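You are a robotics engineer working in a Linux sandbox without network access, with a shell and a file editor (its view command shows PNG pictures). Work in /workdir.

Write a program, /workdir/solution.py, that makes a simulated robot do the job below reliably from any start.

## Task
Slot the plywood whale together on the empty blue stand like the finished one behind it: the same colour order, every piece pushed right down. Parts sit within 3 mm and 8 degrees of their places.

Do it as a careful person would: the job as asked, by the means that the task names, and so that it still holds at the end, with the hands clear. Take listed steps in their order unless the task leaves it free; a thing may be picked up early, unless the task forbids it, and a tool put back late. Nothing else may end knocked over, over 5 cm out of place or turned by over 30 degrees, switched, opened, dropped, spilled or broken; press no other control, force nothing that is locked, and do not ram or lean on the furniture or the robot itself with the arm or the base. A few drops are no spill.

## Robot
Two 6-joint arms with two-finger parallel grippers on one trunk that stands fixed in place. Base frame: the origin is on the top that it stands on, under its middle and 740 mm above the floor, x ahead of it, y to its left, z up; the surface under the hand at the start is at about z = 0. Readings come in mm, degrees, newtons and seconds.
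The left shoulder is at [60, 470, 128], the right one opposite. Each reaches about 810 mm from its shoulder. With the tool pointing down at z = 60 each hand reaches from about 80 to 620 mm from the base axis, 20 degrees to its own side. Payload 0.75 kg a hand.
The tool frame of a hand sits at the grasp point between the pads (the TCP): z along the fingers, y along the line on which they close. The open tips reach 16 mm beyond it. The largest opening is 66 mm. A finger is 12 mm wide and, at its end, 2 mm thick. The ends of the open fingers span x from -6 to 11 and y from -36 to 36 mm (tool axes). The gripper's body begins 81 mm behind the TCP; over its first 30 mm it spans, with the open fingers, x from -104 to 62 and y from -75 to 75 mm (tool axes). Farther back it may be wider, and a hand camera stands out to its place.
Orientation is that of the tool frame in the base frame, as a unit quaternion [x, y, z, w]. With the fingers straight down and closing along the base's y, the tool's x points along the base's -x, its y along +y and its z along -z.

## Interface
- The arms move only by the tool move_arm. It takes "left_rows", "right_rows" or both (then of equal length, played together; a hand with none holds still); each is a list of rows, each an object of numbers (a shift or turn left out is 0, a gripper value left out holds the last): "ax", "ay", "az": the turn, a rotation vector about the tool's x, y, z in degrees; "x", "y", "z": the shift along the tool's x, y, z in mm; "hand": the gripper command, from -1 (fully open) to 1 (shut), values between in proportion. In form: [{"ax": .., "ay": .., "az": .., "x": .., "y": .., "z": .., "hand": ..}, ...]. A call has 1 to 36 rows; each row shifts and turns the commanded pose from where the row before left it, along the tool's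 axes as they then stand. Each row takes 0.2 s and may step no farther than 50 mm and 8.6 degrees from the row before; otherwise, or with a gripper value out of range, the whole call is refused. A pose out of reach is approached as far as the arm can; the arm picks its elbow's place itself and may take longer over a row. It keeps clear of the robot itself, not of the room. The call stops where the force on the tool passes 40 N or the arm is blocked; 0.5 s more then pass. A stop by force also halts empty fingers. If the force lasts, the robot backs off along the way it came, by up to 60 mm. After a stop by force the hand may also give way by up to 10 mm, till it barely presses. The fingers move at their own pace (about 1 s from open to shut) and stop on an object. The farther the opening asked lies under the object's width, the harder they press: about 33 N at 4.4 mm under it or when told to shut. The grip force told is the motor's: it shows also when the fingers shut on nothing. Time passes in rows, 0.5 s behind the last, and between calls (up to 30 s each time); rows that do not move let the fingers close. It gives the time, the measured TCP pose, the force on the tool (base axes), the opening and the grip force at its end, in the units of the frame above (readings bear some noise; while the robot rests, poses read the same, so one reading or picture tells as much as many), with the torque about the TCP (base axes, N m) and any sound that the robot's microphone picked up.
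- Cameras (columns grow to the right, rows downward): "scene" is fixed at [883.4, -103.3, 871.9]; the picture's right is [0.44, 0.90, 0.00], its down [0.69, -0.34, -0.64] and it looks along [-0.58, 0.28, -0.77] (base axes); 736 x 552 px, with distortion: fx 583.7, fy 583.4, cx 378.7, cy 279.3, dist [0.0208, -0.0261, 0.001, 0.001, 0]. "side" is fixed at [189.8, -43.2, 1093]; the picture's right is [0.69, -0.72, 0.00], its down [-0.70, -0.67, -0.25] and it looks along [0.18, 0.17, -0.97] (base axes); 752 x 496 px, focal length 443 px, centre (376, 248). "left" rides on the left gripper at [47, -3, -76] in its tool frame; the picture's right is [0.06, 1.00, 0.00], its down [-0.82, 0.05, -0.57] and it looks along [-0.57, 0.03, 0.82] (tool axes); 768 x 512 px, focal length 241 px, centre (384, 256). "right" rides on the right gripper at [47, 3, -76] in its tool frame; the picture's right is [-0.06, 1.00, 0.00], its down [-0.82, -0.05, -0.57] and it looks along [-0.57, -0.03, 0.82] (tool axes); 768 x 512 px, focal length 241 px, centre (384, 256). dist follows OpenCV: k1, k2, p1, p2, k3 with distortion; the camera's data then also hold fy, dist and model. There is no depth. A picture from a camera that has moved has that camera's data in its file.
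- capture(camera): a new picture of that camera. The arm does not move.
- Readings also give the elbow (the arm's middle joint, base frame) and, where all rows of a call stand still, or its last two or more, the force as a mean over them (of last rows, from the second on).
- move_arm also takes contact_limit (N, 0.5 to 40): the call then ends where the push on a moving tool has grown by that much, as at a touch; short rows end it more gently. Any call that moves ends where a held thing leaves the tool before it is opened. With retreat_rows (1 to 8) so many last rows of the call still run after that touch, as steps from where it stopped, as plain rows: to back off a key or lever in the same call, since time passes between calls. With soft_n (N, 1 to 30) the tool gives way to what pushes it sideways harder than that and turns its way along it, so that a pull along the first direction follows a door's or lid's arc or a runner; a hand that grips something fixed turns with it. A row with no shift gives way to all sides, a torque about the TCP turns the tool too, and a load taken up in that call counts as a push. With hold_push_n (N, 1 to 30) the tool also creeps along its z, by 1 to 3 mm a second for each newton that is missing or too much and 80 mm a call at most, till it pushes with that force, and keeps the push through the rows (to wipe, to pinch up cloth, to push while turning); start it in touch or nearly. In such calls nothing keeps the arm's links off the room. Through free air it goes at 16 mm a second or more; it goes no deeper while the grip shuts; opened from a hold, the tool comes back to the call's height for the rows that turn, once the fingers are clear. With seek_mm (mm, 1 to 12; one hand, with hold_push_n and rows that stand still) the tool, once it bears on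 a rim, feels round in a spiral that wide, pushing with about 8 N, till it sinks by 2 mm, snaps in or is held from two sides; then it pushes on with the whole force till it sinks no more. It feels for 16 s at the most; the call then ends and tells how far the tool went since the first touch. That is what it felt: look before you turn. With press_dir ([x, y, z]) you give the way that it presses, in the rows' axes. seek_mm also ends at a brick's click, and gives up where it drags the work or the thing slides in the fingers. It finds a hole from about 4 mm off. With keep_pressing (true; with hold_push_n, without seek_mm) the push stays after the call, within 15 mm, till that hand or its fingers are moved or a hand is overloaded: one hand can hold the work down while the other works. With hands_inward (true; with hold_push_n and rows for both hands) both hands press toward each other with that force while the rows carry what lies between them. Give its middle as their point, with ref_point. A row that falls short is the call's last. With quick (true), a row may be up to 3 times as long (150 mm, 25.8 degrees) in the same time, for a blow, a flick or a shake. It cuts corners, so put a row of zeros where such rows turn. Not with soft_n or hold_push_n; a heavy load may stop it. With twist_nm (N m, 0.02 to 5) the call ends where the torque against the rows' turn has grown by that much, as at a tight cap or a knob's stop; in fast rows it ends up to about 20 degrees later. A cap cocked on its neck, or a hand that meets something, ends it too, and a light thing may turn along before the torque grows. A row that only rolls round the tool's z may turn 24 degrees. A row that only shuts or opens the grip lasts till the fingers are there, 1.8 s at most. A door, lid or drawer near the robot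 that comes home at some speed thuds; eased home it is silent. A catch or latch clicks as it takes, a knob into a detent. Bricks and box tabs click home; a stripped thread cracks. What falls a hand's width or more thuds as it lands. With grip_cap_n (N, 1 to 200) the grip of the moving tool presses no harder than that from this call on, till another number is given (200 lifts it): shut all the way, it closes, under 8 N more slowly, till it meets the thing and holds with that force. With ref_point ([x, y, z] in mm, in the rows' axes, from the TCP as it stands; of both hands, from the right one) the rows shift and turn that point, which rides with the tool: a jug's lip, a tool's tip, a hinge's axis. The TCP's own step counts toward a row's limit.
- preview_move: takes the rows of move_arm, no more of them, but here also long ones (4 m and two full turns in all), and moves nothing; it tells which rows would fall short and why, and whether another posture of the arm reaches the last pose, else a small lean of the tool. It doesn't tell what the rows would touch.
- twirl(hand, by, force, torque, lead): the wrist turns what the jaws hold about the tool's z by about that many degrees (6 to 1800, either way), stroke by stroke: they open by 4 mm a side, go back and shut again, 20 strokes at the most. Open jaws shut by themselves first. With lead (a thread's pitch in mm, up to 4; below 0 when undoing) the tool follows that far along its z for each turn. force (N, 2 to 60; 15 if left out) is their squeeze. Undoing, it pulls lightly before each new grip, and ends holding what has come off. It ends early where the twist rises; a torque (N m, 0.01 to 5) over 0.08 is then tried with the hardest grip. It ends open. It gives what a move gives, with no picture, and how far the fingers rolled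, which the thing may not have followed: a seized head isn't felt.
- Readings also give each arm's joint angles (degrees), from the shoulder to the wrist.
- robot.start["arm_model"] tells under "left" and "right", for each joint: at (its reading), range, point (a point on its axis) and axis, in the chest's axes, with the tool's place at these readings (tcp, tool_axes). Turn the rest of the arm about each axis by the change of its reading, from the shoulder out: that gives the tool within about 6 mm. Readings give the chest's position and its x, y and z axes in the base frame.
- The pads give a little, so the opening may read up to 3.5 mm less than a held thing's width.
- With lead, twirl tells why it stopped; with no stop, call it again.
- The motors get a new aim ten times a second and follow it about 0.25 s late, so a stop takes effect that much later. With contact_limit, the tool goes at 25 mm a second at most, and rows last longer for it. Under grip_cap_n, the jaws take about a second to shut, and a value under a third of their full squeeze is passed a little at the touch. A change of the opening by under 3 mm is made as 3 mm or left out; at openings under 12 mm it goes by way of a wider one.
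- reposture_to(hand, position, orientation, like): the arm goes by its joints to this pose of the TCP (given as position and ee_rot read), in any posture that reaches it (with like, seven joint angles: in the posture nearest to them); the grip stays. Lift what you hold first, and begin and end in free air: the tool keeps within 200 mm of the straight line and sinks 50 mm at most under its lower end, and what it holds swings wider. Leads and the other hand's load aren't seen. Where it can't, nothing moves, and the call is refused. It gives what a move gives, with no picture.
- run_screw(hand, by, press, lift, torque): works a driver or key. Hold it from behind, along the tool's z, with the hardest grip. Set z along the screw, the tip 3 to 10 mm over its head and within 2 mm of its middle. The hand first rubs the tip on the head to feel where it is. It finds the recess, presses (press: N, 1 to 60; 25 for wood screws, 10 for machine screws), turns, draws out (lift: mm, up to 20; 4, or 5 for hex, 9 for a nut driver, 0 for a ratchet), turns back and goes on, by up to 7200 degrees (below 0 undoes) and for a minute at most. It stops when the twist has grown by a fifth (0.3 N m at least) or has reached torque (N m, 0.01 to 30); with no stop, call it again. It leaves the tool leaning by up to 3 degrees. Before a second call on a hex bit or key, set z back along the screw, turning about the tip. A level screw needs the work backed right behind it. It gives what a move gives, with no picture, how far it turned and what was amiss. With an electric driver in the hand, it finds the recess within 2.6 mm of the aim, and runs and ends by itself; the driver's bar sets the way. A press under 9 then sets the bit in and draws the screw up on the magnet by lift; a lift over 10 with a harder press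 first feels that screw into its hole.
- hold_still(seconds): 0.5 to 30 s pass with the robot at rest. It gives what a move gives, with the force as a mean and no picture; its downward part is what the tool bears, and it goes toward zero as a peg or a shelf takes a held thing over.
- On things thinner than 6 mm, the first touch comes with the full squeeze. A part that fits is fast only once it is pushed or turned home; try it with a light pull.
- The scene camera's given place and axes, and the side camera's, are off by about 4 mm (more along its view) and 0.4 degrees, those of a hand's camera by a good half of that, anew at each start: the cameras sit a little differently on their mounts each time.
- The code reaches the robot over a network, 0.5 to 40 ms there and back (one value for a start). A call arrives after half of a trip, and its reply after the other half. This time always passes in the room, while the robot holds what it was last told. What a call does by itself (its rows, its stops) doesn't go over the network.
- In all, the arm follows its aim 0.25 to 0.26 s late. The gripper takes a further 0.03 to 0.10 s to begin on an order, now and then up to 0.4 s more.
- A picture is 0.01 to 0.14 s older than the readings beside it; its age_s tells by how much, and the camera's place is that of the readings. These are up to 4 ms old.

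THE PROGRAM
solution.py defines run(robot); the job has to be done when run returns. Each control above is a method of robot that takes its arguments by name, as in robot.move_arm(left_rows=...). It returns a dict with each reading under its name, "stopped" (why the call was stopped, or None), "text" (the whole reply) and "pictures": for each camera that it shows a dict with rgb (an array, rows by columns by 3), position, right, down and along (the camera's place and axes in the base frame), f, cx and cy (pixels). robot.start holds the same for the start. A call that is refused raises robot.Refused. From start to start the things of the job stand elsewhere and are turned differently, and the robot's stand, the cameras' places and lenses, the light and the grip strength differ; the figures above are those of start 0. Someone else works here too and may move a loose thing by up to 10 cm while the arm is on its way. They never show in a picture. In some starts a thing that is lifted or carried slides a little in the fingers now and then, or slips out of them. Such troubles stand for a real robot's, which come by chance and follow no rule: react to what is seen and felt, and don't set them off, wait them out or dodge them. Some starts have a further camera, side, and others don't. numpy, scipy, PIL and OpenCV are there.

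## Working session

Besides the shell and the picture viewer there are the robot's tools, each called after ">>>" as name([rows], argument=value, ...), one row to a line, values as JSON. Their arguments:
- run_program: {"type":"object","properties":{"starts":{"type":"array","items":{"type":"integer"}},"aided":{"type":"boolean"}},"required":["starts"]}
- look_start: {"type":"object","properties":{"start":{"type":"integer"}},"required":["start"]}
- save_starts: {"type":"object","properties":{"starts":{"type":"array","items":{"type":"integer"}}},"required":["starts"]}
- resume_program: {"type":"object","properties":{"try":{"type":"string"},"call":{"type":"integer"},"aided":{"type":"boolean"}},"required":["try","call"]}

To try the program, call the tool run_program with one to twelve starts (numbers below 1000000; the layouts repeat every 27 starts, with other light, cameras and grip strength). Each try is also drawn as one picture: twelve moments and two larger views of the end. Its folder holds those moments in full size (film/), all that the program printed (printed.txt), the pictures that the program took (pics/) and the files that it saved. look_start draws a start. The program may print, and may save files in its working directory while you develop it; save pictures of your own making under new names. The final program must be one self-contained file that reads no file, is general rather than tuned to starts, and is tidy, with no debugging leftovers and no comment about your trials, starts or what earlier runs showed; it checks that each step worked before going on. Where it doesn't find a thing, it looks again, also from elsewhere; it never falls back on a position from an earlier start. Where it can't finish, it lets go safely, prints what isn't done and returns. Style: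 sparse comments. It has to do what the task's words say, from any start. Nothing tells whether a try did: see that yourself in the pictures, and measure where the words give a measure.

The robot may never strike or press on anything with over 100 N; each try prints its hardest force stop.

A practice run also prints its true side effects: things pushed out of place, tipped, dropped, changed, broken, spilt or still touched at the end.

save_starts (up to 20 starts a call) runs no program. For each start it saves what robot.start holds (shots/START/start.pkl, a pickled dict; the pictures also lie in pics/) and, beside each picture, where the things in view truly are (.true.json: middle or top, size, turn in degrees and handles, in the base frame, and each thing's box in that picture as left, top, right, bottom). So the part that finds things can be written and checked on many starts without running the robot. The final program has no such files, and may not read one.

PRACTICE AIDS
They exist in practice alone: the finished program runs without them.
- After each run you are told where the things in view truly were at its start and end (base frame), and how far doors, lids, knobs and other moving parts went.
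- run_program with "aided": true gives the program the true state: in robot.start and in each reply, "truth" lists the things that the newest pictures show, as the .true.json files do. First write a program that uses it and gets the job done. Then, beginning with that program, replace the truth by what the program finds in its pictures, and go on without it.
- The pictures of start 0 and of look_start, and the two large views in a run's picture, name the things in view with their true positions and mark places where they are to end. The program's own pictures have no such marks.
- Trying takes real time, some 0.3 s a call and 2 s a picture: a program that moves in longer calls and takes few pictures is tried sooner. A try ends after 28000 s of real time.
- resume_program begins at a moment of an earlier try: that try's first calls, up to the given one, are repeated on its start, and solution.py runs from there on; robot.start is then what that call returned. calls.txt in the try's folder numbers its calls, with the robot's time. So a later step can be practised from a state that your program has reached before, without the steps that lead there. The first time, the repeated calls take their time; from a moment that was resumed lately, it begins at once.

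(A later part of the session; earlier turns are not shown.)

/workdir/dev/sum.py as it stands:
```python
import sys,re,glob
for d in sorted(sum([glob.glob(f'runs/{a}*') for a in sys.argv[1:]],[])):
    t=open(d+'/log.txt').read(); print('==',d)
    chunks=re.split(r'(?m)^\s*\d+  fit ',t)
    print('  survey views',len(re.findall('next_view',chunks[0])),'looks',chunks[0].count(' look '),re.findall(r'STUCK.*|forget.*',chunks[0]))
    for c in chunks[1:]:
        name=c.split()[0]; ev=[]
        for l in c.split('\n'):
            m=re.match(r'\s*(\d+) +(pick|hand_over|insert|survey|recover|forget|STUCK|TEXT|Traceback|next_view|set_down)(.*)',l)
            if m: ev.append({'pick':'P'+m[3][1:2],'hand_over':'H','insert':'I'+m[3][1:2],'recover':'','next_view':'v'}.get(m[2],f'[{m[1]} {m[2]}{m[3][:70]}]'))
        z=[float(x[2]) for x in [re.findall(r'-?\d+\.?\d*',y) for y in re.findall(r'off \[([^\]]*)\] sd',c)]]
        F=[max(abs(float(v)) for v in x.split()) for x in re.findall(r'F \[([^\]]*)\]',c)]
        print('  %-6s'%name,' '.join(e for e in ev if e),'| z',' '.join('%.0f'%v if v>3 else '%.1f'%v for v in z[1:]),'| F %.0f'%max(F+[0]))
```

>>> run_program(starts=[60022,60321,60621,60920,61219,61519,61818,62117,62416,62716,63015,63314])

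```text
start 60022: the program ran to its end; ended at 896 s after 415 calls; force stops 0; side effects: none; picture: runs/033_start60022/film.png
truly, at the start (base frame, mm): blue whale stand middle [399.0, -56.0, 12.0], turned -76.0 degrees; whale body middle [135.0, -152.0, 78.0], turned 71.0 degrees; red whale rib middle [315.0, -312.0, 61.0], turned 96.0 degrees; orange whale rib middle [189.0, 164.0, 60.0], turned 71.0 degrees; yellow whale rib middle [216.0, 244.0, 58.0], turned 71.0 degrees; green whale rib middle [324.0, -395.0, 54.0], turned 96.0 degrees; blue whale rib middle [176.0, 124.0, 48.0], turned 71.0 degrees; purple whale rib middle [311.0, -270.0, 43.0], turned 96.0 degrees; whale tail middle [320.0, -354.0, 43.0], turned 96.0 degrees; whale spout middle [202.0, 204.0, 43.0], turned 71.0 degrees; grooved block middle [195.0, 184.0, 11.0], turned 71.0 degrees; grooved block middle [318.0, -333.0, 11.0], turned 96.0 degrees; grooved rail middle [130.0, -166.0, 11.0], turned 71.0 degrees
truly, at the end (base frame, mm): blue whale stand middle [399.0, -56.0, 12.0], turned -76.0 degrees; whale body middle [401.0, -65.0, 78.0], turned -76.0 degrees; red whale rib middle [383.0, 8.0, 95.0], turned 104.0 degrees; orange whale rib middle [389.0, -19.0, 94.0], turned 104.0 degrees; yellow whale rib middle [396.0, -46.0, 92.0], turned -76.0 degrees; green whale rib middle [403.0, -73.0, 88.0], turned 104.0 degrees; blue whale rib middle [410.0, -100.0, 82.0], turned -76.0 degrees; purple whale rib middle [417.0, -127.0, 77.0], turned 104.0 degrees; whale tail middle [430.0, -182.0, 147.0], turned 104.0 degrees; whale spout middle [375.0, 37.0, 137.0], turned 104.0 degrees; grooved block middle [318.0, -332.0, 11.0], turned 96.0 degrees; grooved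 block middle [196.0, 187.0, 11.0], turned 72.0 degrees; grooved rail middle [130.0, -166.0, 11.0], turned 71.0 degrees
The whale is finished.
real 1222 cpu 93 calls 415

start 60321: the program ran to its end; ended at 870 s after 412 calls; force stops 0; side effects: none; picture: runs/033_start60321/film.png
truly, at the start (base frame, mm): blue whale stand middle [297.0, -10.0, 12.0], turned 74.0 degrees; whale body middle [137.0, 20.0, 78.0], turned 106.0 degrees; red whale rib middle [131.0, -244.0, 61.0], turned 115.0 degrees; orange whale rib middle [380.0, 225.0, 60.0], turned 90.0 degrees; yellow whale rib middle [380.0, 309.0, 58.0], turned 90.0 degrees; green whale rib middle [167.0, -320.0, 54.0], turned 115.0 degrees; blue whale rib middle [379.0, 183.0, 48.0], turned 90.0 degrees; purple whale rib middle [113.0, -206.0, 43.0], turned 115.0 degrees; whale tail middle [149.0, -282.0, 43.0], turned 115.0 degrees; whale spout middle [380.0, 267.0, 43.0], turned 90.0 degrees; grooved block middle [380.0, 246.0, 11.0], turned 90.0 degrees; grooved rail middle [141.0, 5.0, 11.0], turned 106.0 degrees; grooved block middle [140.0, -263.0, 11.0], turned 115.0 degrees
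truly, at the end (base frame, mm): blue whale stand middle [298.0, -11.0, 12.0], turned 74.0 degrees; whale body middle [300.0, -2.0, 78.0], turned 74.0 degrees; red whale rib middle [279.0, -74.0, 95.0], turned 75.0 degrees; orange whale rib middle [287.0, -48.0, 94.0], turned 73.0 degrees; yellow whale rib middle [294.0, -21.0, 92.0], turned 74.0 degrees; green whale rib middle [302.0, 6.0, 88.0], turned 74.0 degrees; blue whale rib middle [310.0, 33.0, 82.0], turned 73.0 degrees; purple whale rib middle [318.0, 60.0, 77.0], turned -107.0 degrees; whale tail middle [334.0, 114.0, 147.0], turned 74.0 degrees; whale spout middle [271.0, -103.0, 137.0], turned 74.0 degrees; grooved block middle [379.0, 247.0, 11.0], turned 90.0 degrees; grooved block middle [140.0, -265.0, 11.0], turned 115.0 degrees
The whale is finished.
real 1231 cpu 110 calls 412

start 60621: the program ran to its end; ended at 972 s after 455 calls; force stops 0; side effects: none; picture: runs/033_start60621/film.png
truly, at the start (base frame, mm): blue whale stand middle [219.0, 80.0, 12.0], turned -94.0 degrees; whale body middle [93.0, 173.0, 78.0], turned 92.0 degrees; red whale rib middle [106.0, -151.0, 61.0], turned 71.0 degrees; orange whale rib middle [228.0, 387.0, 60.0], turned 54.0 degrees; yellow whale rib middle [277.0, 456.0, 58.0], turned 54.0 degrees; green whale rib middle [78.0, -230.0, 54.0], turned 71.0 degrees; blue whale rib middle [203.0, 353.0, 48.0], turned 54.0 degrees; purple whale rib middle [120.0, -111.0, 43.0], turned 71.0 degrees; whale tail middle [92.0, -191.0, 43.0], turned 71.0 degrees; whale spout middle [252.0, 421.0, 43.0], turned 54.0 degrees; grooved block middle [240.0, 404.0, 11.0], turned 54.0 degrees; grooved rail middle [94.0, 157.0, 11.0],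 turned 92.0 degrees
truly, at the end (base frame, mm): blue whale stand middle [220.0, 79.0, 12.0], turned -94.0 degrees; whale body middle [219.0, 70.0, 78.0], turned -94.0 degrees; red whale rib middle [224.0, 145.0, 95.0], turned 86.0 degrees; orange whale rib middle [222.0, 117.0, 94.0], turned 86.0 degrees; yellow whale rib middle [220.0, 89.0, 92.0], turned 87.0 degrees; green whale rib middle [218.0, 61.0, 88.0], turned 87.0 degrees; blue whale rib middle [217.0, 33.0, 82.0], turned 88.0 degrees; purple whale rib middle [215.0, 5.0, 77.0], turned 86.0 degrees; whale tail middle [211.0, -51.0, 147.0], turned -94.0 degrees; whale spout middle [226.0, 175.0, 137.0], turned 86.0 degrees; grooved block middle [240.0, 405.0, 11.0], turned 54.0 degrees; grooved block middle [99.0, -171.0, 11.0], turned 70.0 degrees; grooved rail middle [94.0, 157.0, 11.0], turned 92.0 degrees
The whale is finished.
real 1470 cpu 147 calls 455

start 60920: the program ran to its end; ended at 941 s after 426 calls; force stops 0; side effects: none; picture: runs/033_start60920/film.png
truly, at the start (base frame, mm): blue whale stand middle [220.0, 101.0, 12.0], turned 85.0 degrees; whale body middle [97.0, 141.0, 78.0], turned 96.0 degrees; red whale rib middle [173.0, -239.0, 61.0], turned 68.0 degrees; orange whale rib middle [263.0, 329.0, 60.0], turned 90.0 degrees; yellow whale rib middle [264.0, 413.0, 58.0], turned 90.0 degrees; green whale rib middle [142.0, -317.0, 54.0], turned 68.0 degrees; blue whale rib middle [263.0, 287.0, 48.0], turned 90.0 degrees; purple whale rib middle [188.0, -200.0, 43.0], turned 68.0 degrees; whale tail middle [157.0, -278.0, 43.0], turned 68.0 degrees; whale spout middle [263.0, 371.0, 43.0], turned 90.0 degrees; grooved rail middle [99.0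, 126.0, 11.0], turned 96.0 degrees; grooved block middle [263.0, 350.0, 11.0], turned 90.0 degrees; grooved block middle [165.0, -259.0, 11.0], turned 68.0 degrees; finished whale model middle [-40.0, -206.0, 92.0], turned 81.0 degrees
truly, at the end (base frame, mm): blue whale stand middle [221.0, 100.0, 12.0], turned 85.0 degrees; whale body middle [222.0, 109.0, 78.0], turned 85.0 degrees; red whale rib middle [215.0, 34.0, 95.0], turned -96.0 degrees; orange whale rib middle [217.0, 61.0, 94.0], turned 85.0 degrees; yellow whale rib middle [220.0, 89.0, 92.0], turned 85.0 degrees; green whale rib middle [223.0, 117.0, 88.0], turned 85.0 degrees; blue whale rib middle [225.0, 145.0, 82.0], turned -95.0 degrees; purple whale rib middle [227.0, 173.0, 77.0], turned 84.0 degrees; whale tail middle [233.0, 229.0, 147.0], turned 85.0 degrees; whale spout middle [212.0, 4.0, 137.0], turned 85.0 degrees; grooved block middle [263.0, 350.0, 11.0], turned 90.0 degrees; grooved block middle [165.0, -259.0, 11.0], turned 68.0 degrees
The whale is finished.
real 1407 cpu 126 calls 426

start 61219: the program ran to its end; ended at 868 s after 398 calls; force stops 0; side effects: none; picture: runs/033_start61219/film.png
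truly, at the start (base frame, mm): blue whale stand middle [128.0, 20.0, 12.0], turned 83.0 degrees; whale body middle [298.0, -25.0, 78.0], turned -89.0 degrees; red whale rib middle [54.0, 240.0, 61.0], turned -87.0 degrees; orange whale rib middle [119.0, -233.0, 60.0], turned -57.0 degrees; yellow whale rib middle [165.0, -303.0, 58.0], turned -57.0 degrees; green whale rib middle [50.0, 324.0, 54.0], turned -87.0 degrees; blue whale rib middle [96.0, -198.0, 48.0], turned -57.0 degrees; purple whale rib middle [56.0, 198.0, 43.0], turned -87.0 degrees; whale tail middle [52.0, 282.0, 43.0], turned -87.0 degrees; whale spout middle [142.0, -268.0, 43.0], turned -57.0 degrees; finished whale model middle [365.0, 300.0, 92.0], turned -66.0 degrees; grooved rail middle [298.0, -9.0, 11.0], turned -89.0 degrees; grooved block middle [130.0, -250.0, 11.0], turned -57.0 degrees; grooved block middle [53.0, 261.0, 11.0], turned -87.0 degrees
truly, at the end (base frame, mm): blue whale stand middle [128.0, 19.0, 12.0], turned 83.0 degrees; whale body middle [129.0, 28.0, 78.0], turned 83.0 degrees; red whale rib middle [120.0, -47.0, 95.0], turned -97.0 degrees; orange whale rib middle [123.0, -19.0, 94.0], turned 83.0 degrees; yellow whale rib middle [126.0, 9.0, 92.0], turned -98.0 degrees; green whale rib middle [130.0, 37.0, 88.0], turned -97.0 degrees; blue whale rib middle [133.0, 64.0, 82.0], turned 83.0 degrees; purple whale rib middle [137.0, 92.0, 77.0], turned -97.0 degrees; whale tail middle [143.0, 148.0, 147.0], turned -97.0 degrees; whale spout middle [116.0, -77.0, 137.0], turned -98.0 degrees; finished whale model middle [365.0, 300.0, 92.0], turned -66.0 degrees; grooved block middle [130.0, -249.0, 11.0], turned -57.0 degrees; grooved block middle [53.0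, 261.0, 11.0], turned -87.0 degrees
The whale is finished.
real 1268 cpu 105 calls 398

start 61519: the program ran to its end; ended at 930 s after 431 calls; force stops 0; side effects: none; picture: runs/033_start61519/film.png
truly, at the start (base frame, mm): blue whale stand middle [156.0, -40.0, 12.0], turned -86.0 degrees; whale body middle [290.0, 1.0, 78.0], turned -71.0 degrees; red whale rib middle [80.0, 190.0, 61.0], turned -110.0 degrees; orange whale rib middle [51.0, -246.0, 60.0], turned -94.0 degrees; yellow whale rib middle [45.0, -330.0, 58.0], turned -94.0 degrees; green whale rib middle [109.0, 269.0, 54.0], turned -110.0 degrees; blue whale rib middle [54.0, -204.0, 48.0], turned -94.0 degrees; purple whale rib middle [66.0, 151.0, 43.0], turned -110.0 degrees; whale tail middle [94.0, 230.0, 43.0], turned -110.0 degrees; whale spout middle [48.0, -288.0, 43.0], turned -94.0 degrees; grooved rail middle [285.0, 16.0, 11.0], turned -71.0 degrees; grooved block middle [87.0, 210.0, 11.0], turned -110.0 degrees; grooved block middle [49.0, -267.0, 11.0], turned -94.0 degrees; finished whale model middle [422.0, 321.0, 92.0], turned -48.0 degrees
truly, at the end (base frame, mm): blue whale stand middle [157.0, -39.0, 12.0], turned -86.0 degrees; whale body middle [158.0, -48.0, 78.0], turned -86.0 degrees; red whale rib middle [152.0, 27.0, 95.0], turned 95.0 degrees; orange whale rib middle [154.0, -1.0, 94.0], turned 94.0 degrees; yellow whale rib middle [156.0, -29.0, 92.0], turned -86.0 degrees; green whale rib middle [158.0, -57.0, 88.0], turned 94.0 degrees; blue whale rib middle [160.0, -85.0, 82.0], turned -84.0 degrees; purple whale rib middle [162.0, -112.0, 77.0], turned 94.0 degrees; whale tail middle [166.0, -168.0, 147.0], turned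 94.0 degrees; whale spout middle [150.0, 57.0, 137.0], turned 94.0 degrees; finished whale model middle [422.0, 321.0, 92.0], turned -48.0 degrees; grooved block middle [49.0, -267.0, 11.0], turned -94.0 degrees; grooved block middle [88.0, 211.0, 11.0], turned -110.0 degrees
The whale is finished.
real 1343 cpu 95 calls 431

start 61818: the program ran to its end; ended at 965 s after 457 calls; force stops 0; side effects: none; picture: runs/033_start61818/film.png
truly, at the start (base frame, mm): blue whale stand middle [277.0, -103.0, 12.0], turned 88.0 degrees; whale body middle [148.0, -96.0, 78.0], turned 96.0 degrees; red whale rib middle [360.0, -354.0, 61.0], turned 102.0 degrees; orange whale rib middle [271.0, 112.0, 60.0], turned 80.0 degrees; yellow whale rib middle [285.0, 195.0, 58.0], turned 80.0 degrees; green whale rib middle [378.0, -436.0, 54.0], turned 102.0 degrees; blue whale rib middle [264.0, 70.0, 48.0], turned 80.0 degrees; purple whale rib middle [350.0, -313.0, 43.0], turned 102.0 degrees; whale tail middle [369.0, -395.0, 43.0], turned 102.0 degrees; whale spout middle [278.0, 153.0, 43.0], turned 80.0 degrees; grooved block middle [364.0, -375.0, 11.0], turned 102.0 degrees; grooved block middle [274.0, 132.0, 11.0], turned 80.0 degrees; grooved rail middle [149.0, -112.0, 11.0], turned 96.0 degrees; finished whale model middle [27.0, -223.0, 92.0], turned 87.0 degrees
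truly, at the end (base frame, mm): blue whale stand middle [278.0, -103.0, 12.0], turned 88.0 degrees; whale body middle [278.0, -94.0, 78.0], turned 88.0 degrees; red whale rib middle [276.0, -169.0, 95.0], turned 88.0 degrees; orange whale rib middle [277.0, -141.0, 94.0], turned -91.0 degrees; yellow whale rib middle [278.0, -113.0, 92.0], turned -91.0 degrees; green whale rib middle [278.0, -86.0, 88.0], turned 89.0 degrees; blue whale rib middle [279.0, -58.0, 82.0], turned 87.0 degrees; purple whale rib middle [280.0, -30.0, 77.0], turned 86.0 degrees; whale tail middle [282.0, 26.0, 147.0], turned 88.0 degrees; whale spout middle [275.0, -199.0, 137.0], turned -92.0 degrees; grooved block middle [364.0, -375.0, 11.0], turned 102.0 degrees; grooved block middle [274.0, 132.0, 11.0], turned 80.0 degrees; finished whale model middle [27.0, -223.0, 92.0], turned 87.0 degrees
The whale is finished.
real 1436 cpu 115 calls 457

start 62117: the program ran to its end; ended at 902 s after 427 calls; force stops 0; side effects: none; picture: runs/033_start62117/film.png
truly, at the start (base frame, mm): blue whale stand middle [227.0, -23.0, 12.0], turned 107.0 degrees; whale body middle [97.0, 71.0, 78.0], turned 89.0 degrees; red whale rib middle [289.0, -296.0, 61.0], turned 109.0 degrees; orange whale rib middle [221.0, 254.0, 60.0], turned 96.0 degrees; yellow whale rib middle [212.0, 338.0, 58.0], turned 96.0 degrees; green whale rib middle [316.0, -376.0, 54.0], turned 109.0 degrees; blue whale rib middle [225.0, 212.0, 48.0], turned 96.0 degrees; purple whale rib middle [275.0, -256.0, 43.0], turned 109.0 degrees; whale tail middle [302.0, -336.0, 43.0], turned 109.0 degrees; whale spout middle [216.0, 296.0, 43.0], turned 96.0 degrees; grooved block middle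 [218.0, 275.0, 11.0], turned 96.0 degrees; grooved rail middle [97.0, 56.0, 11.0], turned 89.0 degrees; grooved block middle [296.0, -316.0, 11.0], turned 109.0 degrees; finished whale model middle [-77.0, -219.0, 92.0], turned 118.0 degrees
truly, at the end (base frame, mm): blue whale stand middle [228.0, -22.0, 12.0], turned 107.0 degrees; whale body middle [226.0, -13.0, 78.0], turned 107.0 degrees; red whale rib middle [248.0, -85.0, 95.0], turned 107.0 degrees; orange whale rib middle [240.0, -58.0, 94.0], turned -74.0 degrees; yellow whale rib middle [232.0, -32.0, 92.0], turned -73.0 degrees; green whale rib middle [223.0, -5.0, 88.0], turned 108.0 degrees; blue whale rib middle [215.0, 22.0, 82.0], turned 107.0 degrees; purple whale rib middle [206.0, 48.0, 77.0], turned 107.0 degrees; whale tail middle [189.0, 102.0, 147.0], turned 108.0 degrees; whale spout middle [257.0, -113.0, 137.0], turned -73.0 degrees; grooved block middle [295.0, -315.0, 11.0], turned 109.0 degrees; grooved block middle [218.0, 277.0, 11.0], turned 96.0 degrees
The whale is finished.
real 1228 cpu 79 calls 427

start 62416: the program ran to its end; ended at 896 s after 411 calls; force stops 0; side effects: none; picture: runs/033_start62416/film.png
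truly, at the start (base frame, mm): blue whale stand middle [135.0, -2.0, 12.0], turned -88.0 degrees; whale body middle [275.0, -73.0, 78.0], turned -71.0 degrees; red whale rib middle [193.0, 230.0, 61.0], turned -113.0 degrees; orange whale rib middle [56.0, -216.0, 60.0], turned -104.0 degrees; yellow whale rib middle [37.0, -297.0, 58.0], turned -104.0 degrees; green whale rib middle [226.0, 307.0, 54.0], turned -113.0 degrees; blue whale rib middle [66.0, -175.0, 48.0], turned -104.0 degrees; purple whale rib middle [177.0, 191.0, 43.0], turned -113.0 degrees; whale tail middle [210.0, 268.0, 43.0], turned -113.0 degrees; whale spout middle [47.0, -256.0, 43.0], turned -104.0 degrees; grooved rail middle [270.0, -58.0, 11.0], turned -71.0 degrees; grooved block middle [202.0, 249.0, 11.0], turned -113.0 degrees; finished whale model middle [429.0, 337.0, 92.0], turned -67.0 degrees; grooved block middle [52.0, -236.0, 11.0], turned -104.0 degrees
truly, at the end (base frame, mm): blue whale stand middle [136.0, -3.0, 12.0], turned -88.0 degrees; whale body middle [136.0, -12.0, 78.0], turned -88.0 degrees; red whale rib middle [133.0, 63.0, 95.0], turned -88.0 degrees; orange whale rib middle [134.0, 35.0, 94.0], turned 92.0 degrees; yellow whale rib middle [135.0, 7.0, 92.0], turned 92.0 degrees; green whale rib middle [136.0, -21.0, 88.0], turned -88.0 degrees; blue whale rib middle [137.0, -49.0, 82.0], turned -88.0 degrees; purple whale rib middle [138.0, -77.0, 77.0], turned 92.0 degrees; whale tail middle [140.0, -133.0, 147.0], turned 92.0 degrees; whale spout middle [132.0, 93.0, 137.0], turned -86.0 degrees; finished whale model middle [429.0, 337.0, 92.0], turned -67.0 degrees; grooved block middle [202.0, 249.0, 11.0], turned -113.0 degrees; grooved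 block middle [51.0, -238.0, 11.0], turned -104.0 degrees
The whale is finished.
real 1207 cpu 79 calls 411

start 62716: the program ran to its end; ended at 843 s after 406 calls; force stops 0; side effects: none; picture: runs/033_start62716/film.png
truly, at the start (base frame, mm): blue whale stand middle [316.0, 47.0, 12.0], turned 80.0 degrees; whale body middle [149.0, 104.0, 78.0], turned 120.0 degrees; red whale rib middle [218.0, -259.0, 61.0], turned 93.0 degrees; orange whale rib middle [335.0, 254.0, 60.0], turned 82.0 degrees; yellow whale rib middle [347.0, 337.0, 58.0], turned 82.0 degrees; green whale rib middle [223.0, -343.0, 54.0], turned 93.0 degrees; blue whale rib middle [329.0, 212.0, 48.0], turned 82.0 degrees; purple whale rib middle [215.0, -217.0, 43.0], turned 93.0 degrees; whale tail middle [220.0, -301.0, 43.0], turned 93.0 degrees; whale spout middle [341.0, 295.0, 43.0], turned 82.0 degrees; grooved block middle [338.0, 275.0, 11.0], turned 82.0 degrees; grooved block middle [219.0, -280.0, 11.0], turned 93.0 degrees; grooved rail middle [157.0, 91.0, 11.0], turned 120.0 degrees
truly, at the end (base frame, mm): blue whale stand middle [316.0, 47.0, 12.0], turned 79.0 degrees; whale body middle [318.0, 56.0, 78.0], turned 79.0 degrees; red whale rib middle [304.0, -18.0, 95.0], turned 79.0 degrees; orange whale rib middle [309.0, 9.0, 94.0], turned 79.0 degrees; yellow whale rib middle [314.0, 37.0, 92.0], turned 80.0 degrees; green whale rib middle [319.0, 64.0, 88.0], turned 80.0 degrees; blue whale rib middle [324.0, 92.0, 82.0], turned 80.0 degrees; purple whale rib middle [329.0, 119.0, 77.0], turned -100.0 degrees; whale tail middle [340.0, 174.0, 147.0], turned 79.0 degrees; whale spout middle [298.0, -48.0, 137.0], turned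 79.0 degrees; grooved block middle [338.0, 277.0, 11.0], turned 81.0 degrees; grooved block middle [219.0, -280.0, 11.0], turned 93.0 degrees
The whale is finished.
real 1151 cpu 81 calls 406

start 63015: the program ran to its end; ended at 874 s after 396 calls; force stops 0; side effects: none; picture: runs/033_start63015/film.png
truly, at the start (base frame, mm): blue whale stand middle [305.0, 62.0, 12.0], turned 96.0 degrees; whale body middle [147.0, 173.0, 78.0], turned 67.0 degrees; red whale rib middle [238.0, -183.0, 61.0], turned 64.0 degrees; orange whale rib middle [324.0, 296.0, 60.0], turned 83.0 degrees; yellow whale rib middle [333.0, 379.0, 58.0], turned 83.0 degrees; green whale rib middle [202.0, -259.0, 54.0], turned 64.0 degrees; blue whale rib middle [319.0, 254.0, 48.0], turned 83.0 degrees; purple whale rib middle [256.0, -145.0, 43.0], turned 64.0 degrees; whale tail middle [220.0, -221.0, 43.0], turned 64.0 degrees; whale spout middle [328.0, 338.0, 43.0], turned 83.0 degrees; grooved block middle [229.0, -202.0, 11.0], turned 64.0 degrees; grooved block middle [326.0, 317.0, 11.0], turned 83.0 degrees; grooved rail middle [141.0, 159.0, 11.0], turned 67.0 degrees; finished whale model middle [-12.0, -217.0, 92.0], turned 96.0 degrees
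truly, at the end (base frame, mm): blue whale stand middle [306.0, 63.0, 12.0], turned 96.0 degrees; whale body middle [305.0, 72.0, 78.0], turned 96.0 degrees; red whale rib middle [313.0, -3.0, 95.0], turned -83.0 degrees; orange whale rib middle [310.0, 24.0, 94.0], turned 96.0 degrees; yellow whale rib middle [306.0, 52.0, 92.0], turned 97.0 degrees; green whale rib middle [303.0, 80.0, 88.0], turned -84.0 degrees; blue whale rib middle [300.0, 108.0, 82.0], turned 96.0 degrees; purple whale rib middle [297.0, 136.0, 77.0], turned 96.0 degrees; whale tail middle [291.0, 191.0, 147.0], turned 96.0 degrees; whale spout middle [316.0, -33.0, 137.0], turned 96.0 degrees; grooved block middle [325.0, 315.0, 11.0], turned 82.0 degrees; grooved block middle [229.0, -202.0, 11.0], turned 64.0 degrees; grooved rail middle [141.0, 159.0, 11.0], turned 67.0 degrees; finished whale model middle [-12.0, -217.0, 92.0], turned 96.0 degrees
The whale is finished.
real 1201 cpu 103 calls 396

start 63314: the program ran to its end; ended at 909 s after 423 calls; force stops 0; side effects: none; picture: runs/033_start63314/film.png
truly, at the start (base frame, mm): blue whale stand middle [127.0, -114.0, 12.0], turned 79.0 degrees; whale body middle [265.0, -148.0, 78.0], turned -89.0 degrees; red whale rib middle [45.0, 188.0, 61.0], turned -99.0 degrees; orange whale rib middle [235.0, -382.0, 60.0], turned -63.0 degrees; yellow whale rib middle [273.0, -457.0, 58.0], turned -63.0 degrees; green whale rib middle [58.0, 271.0, 54.0], turned -99.0 degrees; blue whale rib middle [215.0, -344.0, 48.0], turned -63.0 degrees; purple whale rib middle [39.0, 147.0, 43.0], turned -99.0 degrees; whale tail middle [52.0, 229.0, 43.0], turned -99.0 degrees; whale spout middle [254.0,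 -419.0, 43.0], turned -63.0 degrees; grooved rail middle [265.0, -132.0, 11.0], turned -89.0 degrees; finished whale model middle [434.0, 62.0, 92.0], turned -90.0 degrees; grooved block middle [244.0, -400.0, 11.0], turned -63.0 degrees; grooved block middle [48.0, 209.0, 11.0], turned -99.0 degrees
truly, at the end (base frame, mm): blue whale stand middle [128.0, -113.0, 12.0], turned 79.0 degrees; whale body middle [129.0, -104.0, 78.0], turned 78.0 degrees; red whale rib middle [114.0, -178.0, 95.0], turned 77.0 degrees; orange whale rib middle [120.0, -150.0, 94.0], turned -102.0 degrees; yellow whale rib middle [126.0, -123.0, 92.0], turned -102.0 degrees; green whale rib middle [131.0, -95.0, 88.0], turned 77.0 degrees; blue whale rib middle [137.0, -68.0, 82.0], turned -102.0 degrees; purple whale rib middle [142.0, -41.0, 77.0], turned 78.0 degrees; whale tail middle [154.0, 14.0, 147.0], turned 78.0 degrees; whale spout middle [108.0, -207.0, 137.0], turned -101.0 degrees; grooved block middle [244.0, -400.0, 11.0], turned -63.0 degrees; grooved rail middle [265.0, -132.0, 11.0], turned -89.0 degrees; grooved block middle [48.0, 209.0, 11.0], turned -99.0 degrees
The whale is finished.
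real 1237 cpu 89 calls 423
```

```bash
cd /workdir && timeout 120 python3 dev/sum.py 033 | cut -c1-220 | head -80
```

```text
== runs/033_start60022
  survey views 0 looks 13 ['forget block']
  body   Pr Ir | z 22 10 0.4 0.5 | F 11
  purple Pr Ir | z 71 60 39 21 -0.9 -0.1 | F 4
  blue   Pl H Ir | z 81 72 43 25 0.1 0.3 | F 6
  green  Pr Ir | z 89 81 50 29 -0.1 -0.4 | F 4
  yellow Pl H Ir | z 98 86 52 35 -0.9 -0.7 | F 10
  orange Pl Il | z 104 93 55 37 -2.9 0.1 | F 7
  red    Pr Ir | z 102 90 59 41 0.9 0.5 | F 10
  spout  Pl Il | z 40 29 22 7 -0.8 -0.6 | F 9
  tail   Pr Ir | z 41 30 24 8 0.2 0.7 1.4 | F 5
== runs/033_start60321
  survey views 0 looks 12 []
  body   Pl Il | z 20 9 0.3 0.1 | F 10
  purple Pr H Il | z 71 58 38 20 -0.1 0.1 | F 5
  blue   Pl Il | z 84 68 44 23 -2.1 -2.1 | F 5
  green  Pr Ir | z 85 81 50 30 -0.9 -0.5 | F 17
  yellow Pl Il | z 98 89 55 34 -2.1 -1.9 | F 8
  orange Pl Il | z 104 93 59 39 25 -0.6 -0.3 | F 11
  red    Pr Ir | z 104 92 56 41 -2.2 -1.2 | F 7
  spout  Pl Il | z 43 32 24 6 0.3 0.1 | F 13
  tail   Pr H Il | z 40 28 22 7 -0.1 0.5 0.8 | F 4
== runs/033_start60621
  survey views 0 looks 11 []
  body   Pl Il | z 21 8 0.9 0.6 | F 4
  purple Pr H Il | z 72 60 40 21 -0.2 0.2 | F 5
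  blue   Pl Il | z 83 71 45 26 1.2 1.3 0.8 | F 10
  green  Pr Ir | z 90 76 48 31 -0.0 -0.2 | F 13
  yellow Pl Il | z 99 88 53 48 54 48 54 48 54 48 53 48 54 35 -2.7 -2.5 | F 8
  orange Pl Il | z 102 93 57 51 56 38 -2.3 -2.1 | F 6
  red    Pr H Il | z 104 93 56 40 -2.4 -2.3 | F 5
  spout  Pl Il | z 43 31 22 8 0.4 0.5 | F 8
  tail   Pr Ir | z 42 30 25 9 -0.2 0.1 0.3 | F 7
== runs/033_start60920
  survey views 0 looks 12 []
  body   Pl Il | z 18 8 0.5 0.1 | F 4
  purple Pr H Il | z 70 59 39 21 14 0.5 0.6 | F 12
  blue   Pl Il | z 83 70 43 25 0.9 1.1 | F 7
  green  Pr H Il | z 91 77 48 31 -0.3 -0.1 | F 8
  yellow Pl Il | z 100 87 53 35 -2.5 -2.1 | F 8
  orange Pl Il | z 103 92 57 39 -2.0 -1.6 | F 6
  red    Pr Ir | z 103 91 56 38 -1.6 -1.9 | F 13
  spout  Pl Il | z 40 30 22 8 -0.2 -0.7 | F 10
  tail   Pr H Il | z 41 27 23 7 -0.8 0.4 0.7 | F 9
== runs/033_start61219
  survey views 0 looks 12 []
  body   Pr Ir | z 18 8 -0.0 -0.1 | F 9
  purple Pl Il | z 71 58 39 21 -0.6 -0.2 | F 4
  blue   Pr H Il | z 80 70 44 25 0.2 0.3 | F 6
  green  Pl Il | z 91 79 50 30 -0.2 -0.2 | F 6
  yellow Pr Ir | z 100 85 51 34 -3.5 -0.1 | F 10
  orange Pr Ir | z 102 92 54 38 -3.1 -2.7 | F 9
  red    Pl Il | z 101 94 54 39 -0.2 -0.2 | F 14
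  spout  Pr Ir | z 42 30 22 7 -0.7 -0.5 | F 9
  tail   Pl Il | z 41 28 24 8 0.3 0.3 -0.1 | F 8
== runs/033_start61519
  survey views 0 looks 12 []
  body   Pl Il | z 22 7 0.3 0.4 | F 9
  purple Pl H Ir | z 69 60 41 19 11 7 -2.7 -0.7 | F 9
  blue   Pr Ir | z 82 69 43 24 -1.6 -1.7 | F 4
  green  Pl H Ir | z 90 80 49 32 -2.5 -1.2 | F 6
  yellow Pr Ir | z 98 86 52 33 -3.4 -2.7 | F 7
  orange Pr Ir | z 103 95 57 40 -2.0 -1.6 | F 8
  red    Pl Il | z 105 93 58 39 -1.0 -1.2 | F 10
  spout  Pr Ir | z 43 31 25 7 -1.0 -0.1 | F 11
  tail   Pl H Ir | z 38 29 23 8 0.3 0.5 -0.0 | F 6
== runs/033_start61818
  survey views 0 looks 12 []
  body   Pr Ir | z 19 7 0.1 0.1 | F 9
  purple Pr Ir | z 69 57 39 20 0.1 0.2 | F 8
  blue   Pl Il | z 77 71 44 25 14 10 -4.0 0.1 | F 10
  green  Pr Ir | z 93 79 49 30 -0.8 -0.6 | F 6
  yellow Pl H Ir | z 102 87 54 33 -0.3 0.0 | F 6
  orange Pl H Ir | z 105 92 56 39 0.6 0.7 | F 8
  red    Pr Ir | z 104 94 57 40 0.2 0.6 | F 5
  spout  Pl H Ir | z 42 29 22 6 0.9 0.4 | F 7
  tail   Pr Ir | z 40 32 45 33 45 26 25 6 -1.2 -0.1 -0.7 | F 16
== runs/033_start62117
  survey views 0 looks 11 []
  body   Pl Il | z 20 16 20 8 -0.1 0.1 | F 9
```

View /workdir/runs/033_start63314/film.png

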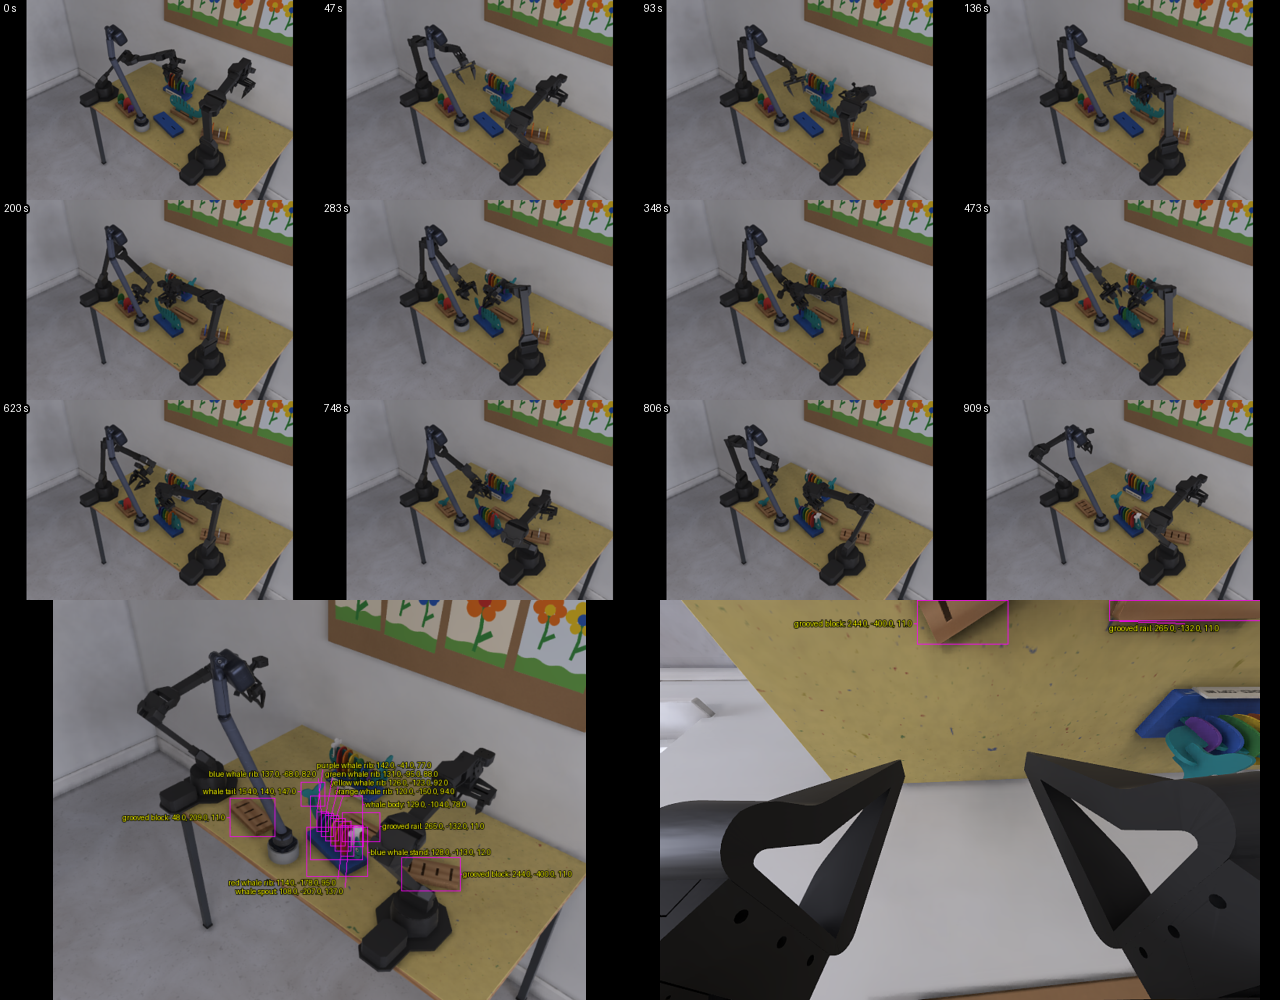

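```bash
cd /workdir && cat src/c_kit.py && sed -n 1,30p src/a_geom.py && ls shots | head -40 && timeout 120 python3 dev/sum.py 033 | cut -c1-200 | tail -56
```

```text
# ---------------------------------------------------------------- the kit (mm)

PLY = 6.0
GROOVE_PITCH, LAST_GROOVE, ACROSS_BLOCK = 42.0, 63.0, shift(z=8) @ turn("z", -90)
STAND_TOP, TAB_DEPTH = 24.0, 16.0
IN_RAIL, ON_STAND = shift(z=8), shift(-6.6, 0, STAND_TOP - TAB_DEPTH)
# from the head: place along the back, slot bottom, the back's height on the head's and on the tail's side
SLOTS = [(-89.1, 111.8, 126.7, 130.9), (-59.3, 85.9, 133.6, 133.9), (-31.4, 84.7, 132.9, 131.4), (-3.5, 82.7, 128.3, 125.5),
         (24.4, 78.7, 120.5, 116.8), (52.3, 72.6, 110.3, 105.7), (80.3, 67.6, 98.8, 95.5), (135.8, 121.4, 138.8, 136.8)]
RIB_SIZES = {"red": (58, 106), "orange": (57.6, 104.5), "yellow": (55.6, 99.3), "green": (52.7, 91.2), "blue": (48.6, 81), "purple": (43.9, 70)}
TABS = [(-69.2, -33.7), (46.9, 70.2)]


def back_slot(x, bottom, left, right):
    lip = min(left, right)
    side = np.array([(5.5, lip), (3.45, lip - 4.9), (3.45, bottom)])
    return [(x + 5.5, right + 0.01), *(side + [x, 0]), *(side[::-1] * [-1, 1] + [x, 0]), (x - 5.5, left + 0.01)]


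def body_outline():
    line = [(-122.2, 75.8), (-120.1, 64.4), (-115.4, 54.3), (-108, 46.2), (-99, 41.8), (-85.5, 39.3)]
    for a, b in TABS:
        line += [(a, 38.4), (a, 1.2), (a + 1, 0.2), (b - 1, 0.2), (b, 1.2), (b, 38.8)]
    line += [(85.6, 41.2), (100.4, 44.5), (115.6, 50.3), (129.4, 58.7), (140.7, 70), (148.2, 84), (152.4, 99.6),
             (154.4, 114.3), (153.1, 126.3), (147.7, 134.2), *back_slot(*SLOTS[-1]), (122.8, 134.5), (119, 127.7),
             (118.4, 117.4), (116.8, 106.9), (112, 100.4), (104.6, 95.8), (95.8, 94.5)]
    for slot in SLOTS[-2::-1]:
        line += back_slot(*slot)
    return line + [(-100.3, 123.6), (-110.3, 115.9), (-117.6, 105.3), (-121.7, 90.4)]


def slotted(half, depth):
    """A symmetric piece from the right half of its outline, with a slot up from its foot."""
    half = np.vstack([[(3.3, depth), (3.3, 5), (5.5, 0)], half])
    return np.vstack([half, half[half[:, 0] > 0][::-1] * [-1, 1]])


def arc(x, z, radius, first, last, count):
    angle = np.radians(np.linspace(first, last, count))
    return (radius * np.c_[np.cos(angle), np.sin(angle)] + [x, z]).round(2)


def rib_outline(width, height, power=2.62, cut=0.82):
    circle = arc(0, 0, 1000, -np.degrees(np.arcsin(cut ** (power / 2))), 90, 26) / 1000
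    oval = np.sign(circle) * abs(circle) ** (2 / power)
    return slotted((oval + [0, cut]) * [width / 2, height / (1 + cut)], height / 2 - 1)


def in_slot(slot, depth):
    return shift(slot[0], 0, slot[1] - depth) @ turn("z", 90)


DEPTHS = [18.2, *(height / 2 - 1 for _, height in RIB_SIZES.values()), 18.2]
SPOUT = slotted([(14, 0), (15, 1), (15, 40.5), *arc(17, 50.5, 10, -85, 112, 12), (11, 59), *arc(0, 60, 11, 15, 90, 6)], DEPTHS[0])
TAIL = slotted([(15.5, 0), (17.2, 3), (17, 16), (17.6, 27), (19, 31.8), (21.3, 35.5), (26.9, 40.6), (34, 45.5), (37.6, 49), (40.2, 53.1),
                (42.4, 57.5), (43.4, 62), (43.3, 65.3), (42.3, 68), (40, 69.9), (37.2, 70.8), (28.2, 70.9), (19.2, 69.2), (14.8, 67.5),
                (10.8, 65), (5, 59.3), (2.6, 57.2), (0, 56.5)], DEPTHS[-1])

BODY = Shape(body_outline(), PLY)
PIECES = [Shape(line, PLY) for line in [SPOUT, *(rib_outline(*size) for size in RIB_SIZES.values()), TAIL]]
STAND = Shape(rounded_box(220, 90, 6), STAND_TOP, False, 0.8)
RAIL = Shape(rounded_box(200, 56, 4), 22, False, 2)
BLOCK = Shape(rounded_box(176, 84, 4), 22, False, 2)
"""Slots the plywood whale together on the empty stand, in the colour order of the finished one.

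The kit's outlines are fitted to the pictures, which tells where the things are and also how far the arms
and cameras are off their readings. One hand carries a part while the other's camera watches it go in.
Lengths are in mm and angles in degrees.
"""
import functools
import itertools
from collections import namedtuple

import cv2
import numpy as np
from scipy import ndimage
from scipy.optimize import linear_sum_assignment
from scipy.spatial.distance import cdist
from scipy.spatial.transform import Rotation


# ---------------------------------------------------------------- frames

def frame(p=(0, 0, 0), R=np.eye(3)):
    T = np.eye(4)
    T[:3, :3], T[:3, 3] = R, p
    return T


def shift(x=0.0, y=0.0, z=0.0):
    return frame((x, y, z))


0
1
10
11
12
13
14
15
16
17
18
19
2
20
21
22
23
24
25
26
27
28
29
3
30
31
32
33
34
35
36
37
38
39
4
5
6
7
8
9
  tail   Pr Ir | z 40 32 45 33 45 26 25 6 -1.2 -0.1 -0.7 | F 16
== runs/033_start62117
  survey views 0 looks 11 []
  body   Pl Il | z 20 16 20 8 -0.1 0.1 | F 9
  purple Pr Ir | z 71 59 40 20 0.1 0.1 | F 9
  blue   Pl Il | z 81 70 44 24 -0.8 -0.4 | F 8
  green  Pr Ir | z 91 80 51 30 -1.1 -0.7 | F 4
  yellow Pl Il | z 102 89 55 34 -2.9 -1.7 | F 19
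  orange Pl H Ir | z 104 92 57 39 33 -1.4 -1.4 | F 7
  red    Pr Ir | z 101 94 57 39 -0.2 -0.1 | F 6
  spout  Pl H Ir | z 42 29 24 7 0.0 -0.3 | F 4
  tail   Pr Ir | z 39 30 21 7 -0.3 -0.1 -0.1 | F 13
== runs/033_start62416
  survey views 0 looks 11 []
  body   Pr Ir | z 19 7 0.2 0.2 | F 7
  purple Pl Il | z 70 59 42 21 0.1 -0.1 | F 16
  blue   Pr Ir | z 82 70 45 24 0.1 0.4 | F 6
  green  Pl Il | z 89 78 49 30 -0.6 -0.4 | F 10
  yellow Pr Ir | z 97 86 54 35 -2.0 -2.4 | F 5
  orange Pr Ir | z 103 93 56 37 -2.2 -1.3 | F 10
  red    Pl Il | z 104 93 58 40 -1.9 -1.1 | F 6
  spout  Pr H Il | z 42 32 24 8 -0.5 -0.4 | F 7
  tail   Pl H Ir | z 40 29 24 8 0.1 0.1 0.4 | F 6
== runs/033_start62716
  survey views 0 looks 11 []
  body   Pl Il | z 20 8 0.2 -0.1 | F 7
  purple Pr H Il | z 71 61 39 20 -0.2 0.0 | F 7
  blue   Pl Il | z 80 71 46 26 0.1 0.3 | F 4
  green  Pr H Il | z 91 80 50 28 -3.8 -0.2 | F 5
  yellow Pl Il | z 100 87 54 33 -2.3 -2.3 | F 5
  orange Pl Il | z 103 93 56 38 -0.4 -0.1 | F 6
  red    Pr Ir | z 106 93 57 39 -0.5 -0.3 | F 6
  spout  Pl Il | z 41 30 22 6 -0.0 -0.0 | F 12
  tail   Pr H Il | z 41 29 24 7 -0.6 -0.2 -0.2 | F 4
== runs/033_start63015
  survey views 0 looks 11 []
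  body   Pl Il | z 20 8 -0.1 -0.0 | F 5
  purple Pl Il | z 69 56 39 21 -2.5 -0.0 | F 13
  blue   Pl Il | z 81 69 44 25 0.3 0.4 | F 5
  green  Pr Ir | z 91 79 49 30 23 17 14 -0.4 | F 8
  yellow Pl Il | z 98 88 52 33 -2.7 -2.3 | F 7
  orange Pl Il | z 104 92 57 37 -1.3 -0.7 | F 10
  red    Pr Ir | z 103 93 55 38 -1.5 -0.8 | F 6
  spout  Pl Il | z 39 31 21 5 0.0 -0.0 | F 12
  tail   Pr H Il | z 40 28 24 8 -1.1 -0.4 0.3 | F 6
== runs/033_start63314
  survey views 0 looks 12 []
  body   Pr Ir | z 21 8 -0.2 -0.1 | F 8
  purple Pl H Ir | z 237 88 69 57 38 22 -0.3 0.5 | F 7
  blue   Pr Ir | z 83 70 42 24 -1.4 0.3 | F 7
  green  Pl H Ir | z 92 79 49 27 -4.3 -2.7 | F 6
  yellow Pr Ir | z 98 87 52 36 -4.0 -3.6 | F 4
  orange Pr Ir | z 105 92 56 38 -1.1 -1.0 | F 8
  red    Pl H Ir | z 106 94 57 42 -2.6 -2.3 | F 6
  spout  Pr Ir | z 43 31 22 6 -1.9 -1.4 | F 8
  tail   Pl Il | z 39 29 24 8 0.3 0.6 0.6 | F 5
```

>>> look_start(start=63314)

```text
clock: 0.0
left_position: [289.1, -2.5, 218.8]
left_ee_rot: [0.003, 1.0, 0.003, -0.001]
left_ft_force: [1.1, -0.9, 1.3]
left_ft_torque: [0.03, 0.03, 0.0]
left_finger_gap: 66.0
left_grasp_force: 0.1
left_joint angles: [64.1, 42.8, 0.0, 25.6, 0.0, 112.0, 63.8]
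left_elbow: [168.0, 247.0, 308.1]
right_position: [332.2, -449.9, 318.7]
right_ee_rot: [0.001, 1.0, -0.001, -0.006]
right_ft_force: [0.4, 0.1, 0.3]
right_ft_torque: [-0.03, -0.01, -0.02]
right_finger_gap: 66.0
right_grasp_force: 0.1
right_joint angles: [4.3, -13.5, 0.0, 87.1, -0.1, 107.2, 4.3]
right_elbow: [48.1, -470.9, 434.0]
chest position: [0.0, -0.3, 128.0]
chest axes: [[1.0, -0.0002, 0.0], [0.0002, 1.0, 0.0], [0.0, 0.0, 1.0]]
pictures: runs/034_start63314/pics/000_scene.png, runs/034_start63314/pics/000_right.png, runs/034_start63314/pics/000_left.png, runs/034_start63314/pics/000_side.png
```

View /workdir/runs/034_start63314/pics/000_scene.png

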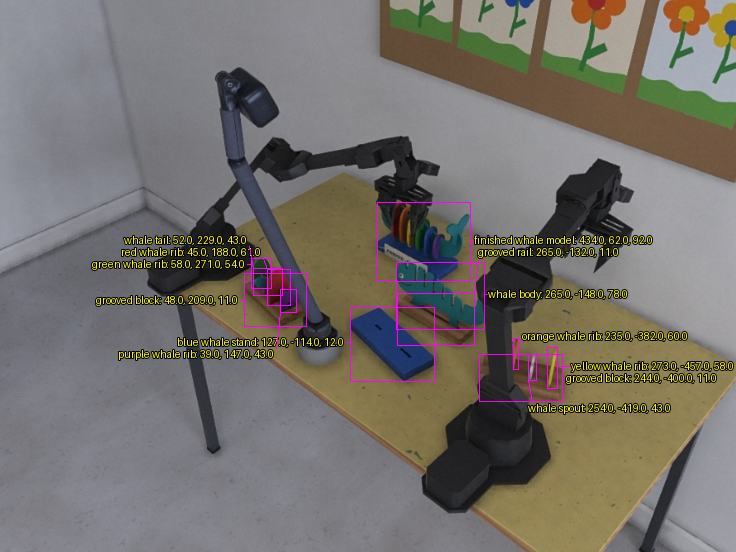

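```bash
cd /workdir && ls runs/034_start63314/pics/ runs/033_start63314 runs/033_start63314/film; grep -n "ON_STAND\|TABS" src/*.py; python3 - <<'E'
import json
d=json.load(open('shots/26/pics/000_scene.true.json')) if __import__('os').path.exists('shots/26/pics/000_scene.true.json') else None
print(json.dumps(d)[:3000])
E
```

```text
runs/033_start63314:
calls.txt
film
film.png
log.txt
ov
pics
printed.txt
rec.pkl
solution.py

runs/033_start63314/film:
00_0s.png
01_47s.png
02_93s.png
03_136s.png
04_200s.png
05_283s.png
06_348s.png
07_473s.png
08_623s.png
09_748s.png
10_806s.png
11_909s.png

runs/034_start63314/pics/:
000_left.json
000_left.png
000_right.json
000_right.png
000_scene.json
000_scene.png
000_side.json
000_side.png
src/c_kit.py:8:IN_RAIL, ON_STAND = shift(z=8), shift(-6.6, 0, STAND_TOP - TAB_DEPTH)
src/c_kit.py:13:TABS = [(-69.2, -33.7), (46.9, 70.2)]
src/c_kit.py:24:    for a, b in TABS:
src/h_survey.py:58:        self.body = Part("body", BODY, "teal", self.stand, body_grasps(), [((a + b) / 2, 26, b - a) for a, b in TABS])
src/h_survey.py:59:        self.body.gates, self.body.feet = [(TAB_DEPTH, TAB_DEPTH - 8)], np.array([(sum(tab) / 2, 0, 0) for tab in TABS])
src/h_survey.py:68:        back = Thing("model's body", self.model, ON_STAND, BODY, "teal")
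src/h_survey.py:187:                self.body.seats = [turn("z", 0 if one < other else 180) @ ON_STAND]
{"time_s": 0.0, "things": [{"name": "blue whale stand", "centre": [127.0, -114.0, 12.0], "size": [220.0, 90.0, 24.0], "yaw": 79.0, "tilt": 0, "foot_top_z": [0.0, 24.0], "box": [330, 301, 458, 369]}, {"name": "whale body", "centre": [265.0, -147.0, 78.0], "size": [278.0, 6.0, 139.0], "yaw": -89.0, "tilt": 0, "foot_top_z": [8.0, 147.0], "box": [299, 216, 412, 311]}, {"name": "red whale rib", "centre": [45.0, 188.0, 61.0], "size": [6.0, 58.0, 106.0], "yaw": -99.0, "tilt": 0, "foot_top_z": [8.0, 114.0], "box": [271, 372, 294, 437]}, {"name": "orange whale rib", "centre": [235.0, -382.0, 60.0], "size": [6.0, 58.0, 104.0], "yaw": -63.0, "tilt": 0, "foot_top_z": [8.0, 113.0], "box": [446, 221, 468, 264]}, {"name": "yellow whale rib", "centre": [273.0, -457.0, 58.0], "size": [6.0, 56.0, 99.0], "yaw": -63.0, "tilt": 0, "foot_top_z": [8.0, 107.0], "box": [456, 207, 478, 246]}, {"name": "green whale rib", "centre": [58.0, 271.0, 54.0], "size": [6.0, 53.0, 91.0], "yaw": -99.0, "tilt": 0, "foot_top_z": [8.0, 99.0], "box": [219, 400, 240, 458]}, {"name": "blue whale rib", "centre": [216.0, -344.0, 48.0], "size": [6.0, 49.0, 81.0], "yaw": -63.0, "tilt": 0, "foot_top_z": [8.0, 89.0], "box": [437, 240, 460, 272]}, {"name": "purple whale rib", "centre": [38.0, 147.0, 43.0], "size": [6.0, 44.0, 70.0], "yaw": -99.0, "tilt": 0, "foot_top_z": [8.0, 78.0], "box": [299, 383, 317, 425]}, {"name": "whale tail", "centre": [52.0, 230.0, 43.0], "size": [6.0, 87.0, 71.0], "yaw": -99.0, "tilt": 0, "foot_top_z": [8.0, 79.0], "box": [242, 391, 271, 444]}, {"name": "whale spout", "centre": [254.0, -419.0, 43.0], "size": [6.0, 54.0, 71.0], "yaw": -63.0, "tilt": 0, "foot_top_z": [8.0, 79.0], "box": [468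, 233, 472, 242]}, {"name": "grooved rail", "centre": [265.0, -132.0, 11.0], "size": [200.0, 56.0, 22.0], "yaw": -89.0, "tilt": 0, "foot_top_z": [0.0, 22.0], "box": [304, 274, 399, 330]}, {"name": "finished whale model", "centre": [434.0, 62.0, 92.0], "size": [278.0, 93.0, 183.0], "yaw": -90.0, "tilt": 0, "foot_top_z": [0.0, 183.0], "box": [158, 198, 276, 338]}, {"name": "grooved block", "centre": [244.0, -400.0, 11.0], "size": [176.0, 84.0, 22.0], "yaw": -63.0, "tilt": 0, "foot_top_z": [0.0, 22.0], "box": [432, 241, 485, 288]}, {"name": "grooved block", "centre": [48.0, 209.0, 11.0], "size": [176.0, 84.0, 22.0], "yaw": -99.0, "tilt": 0, "foot_top_z": [0.0, 22.0], "box": [205, 399, 336, 481]}]}
```

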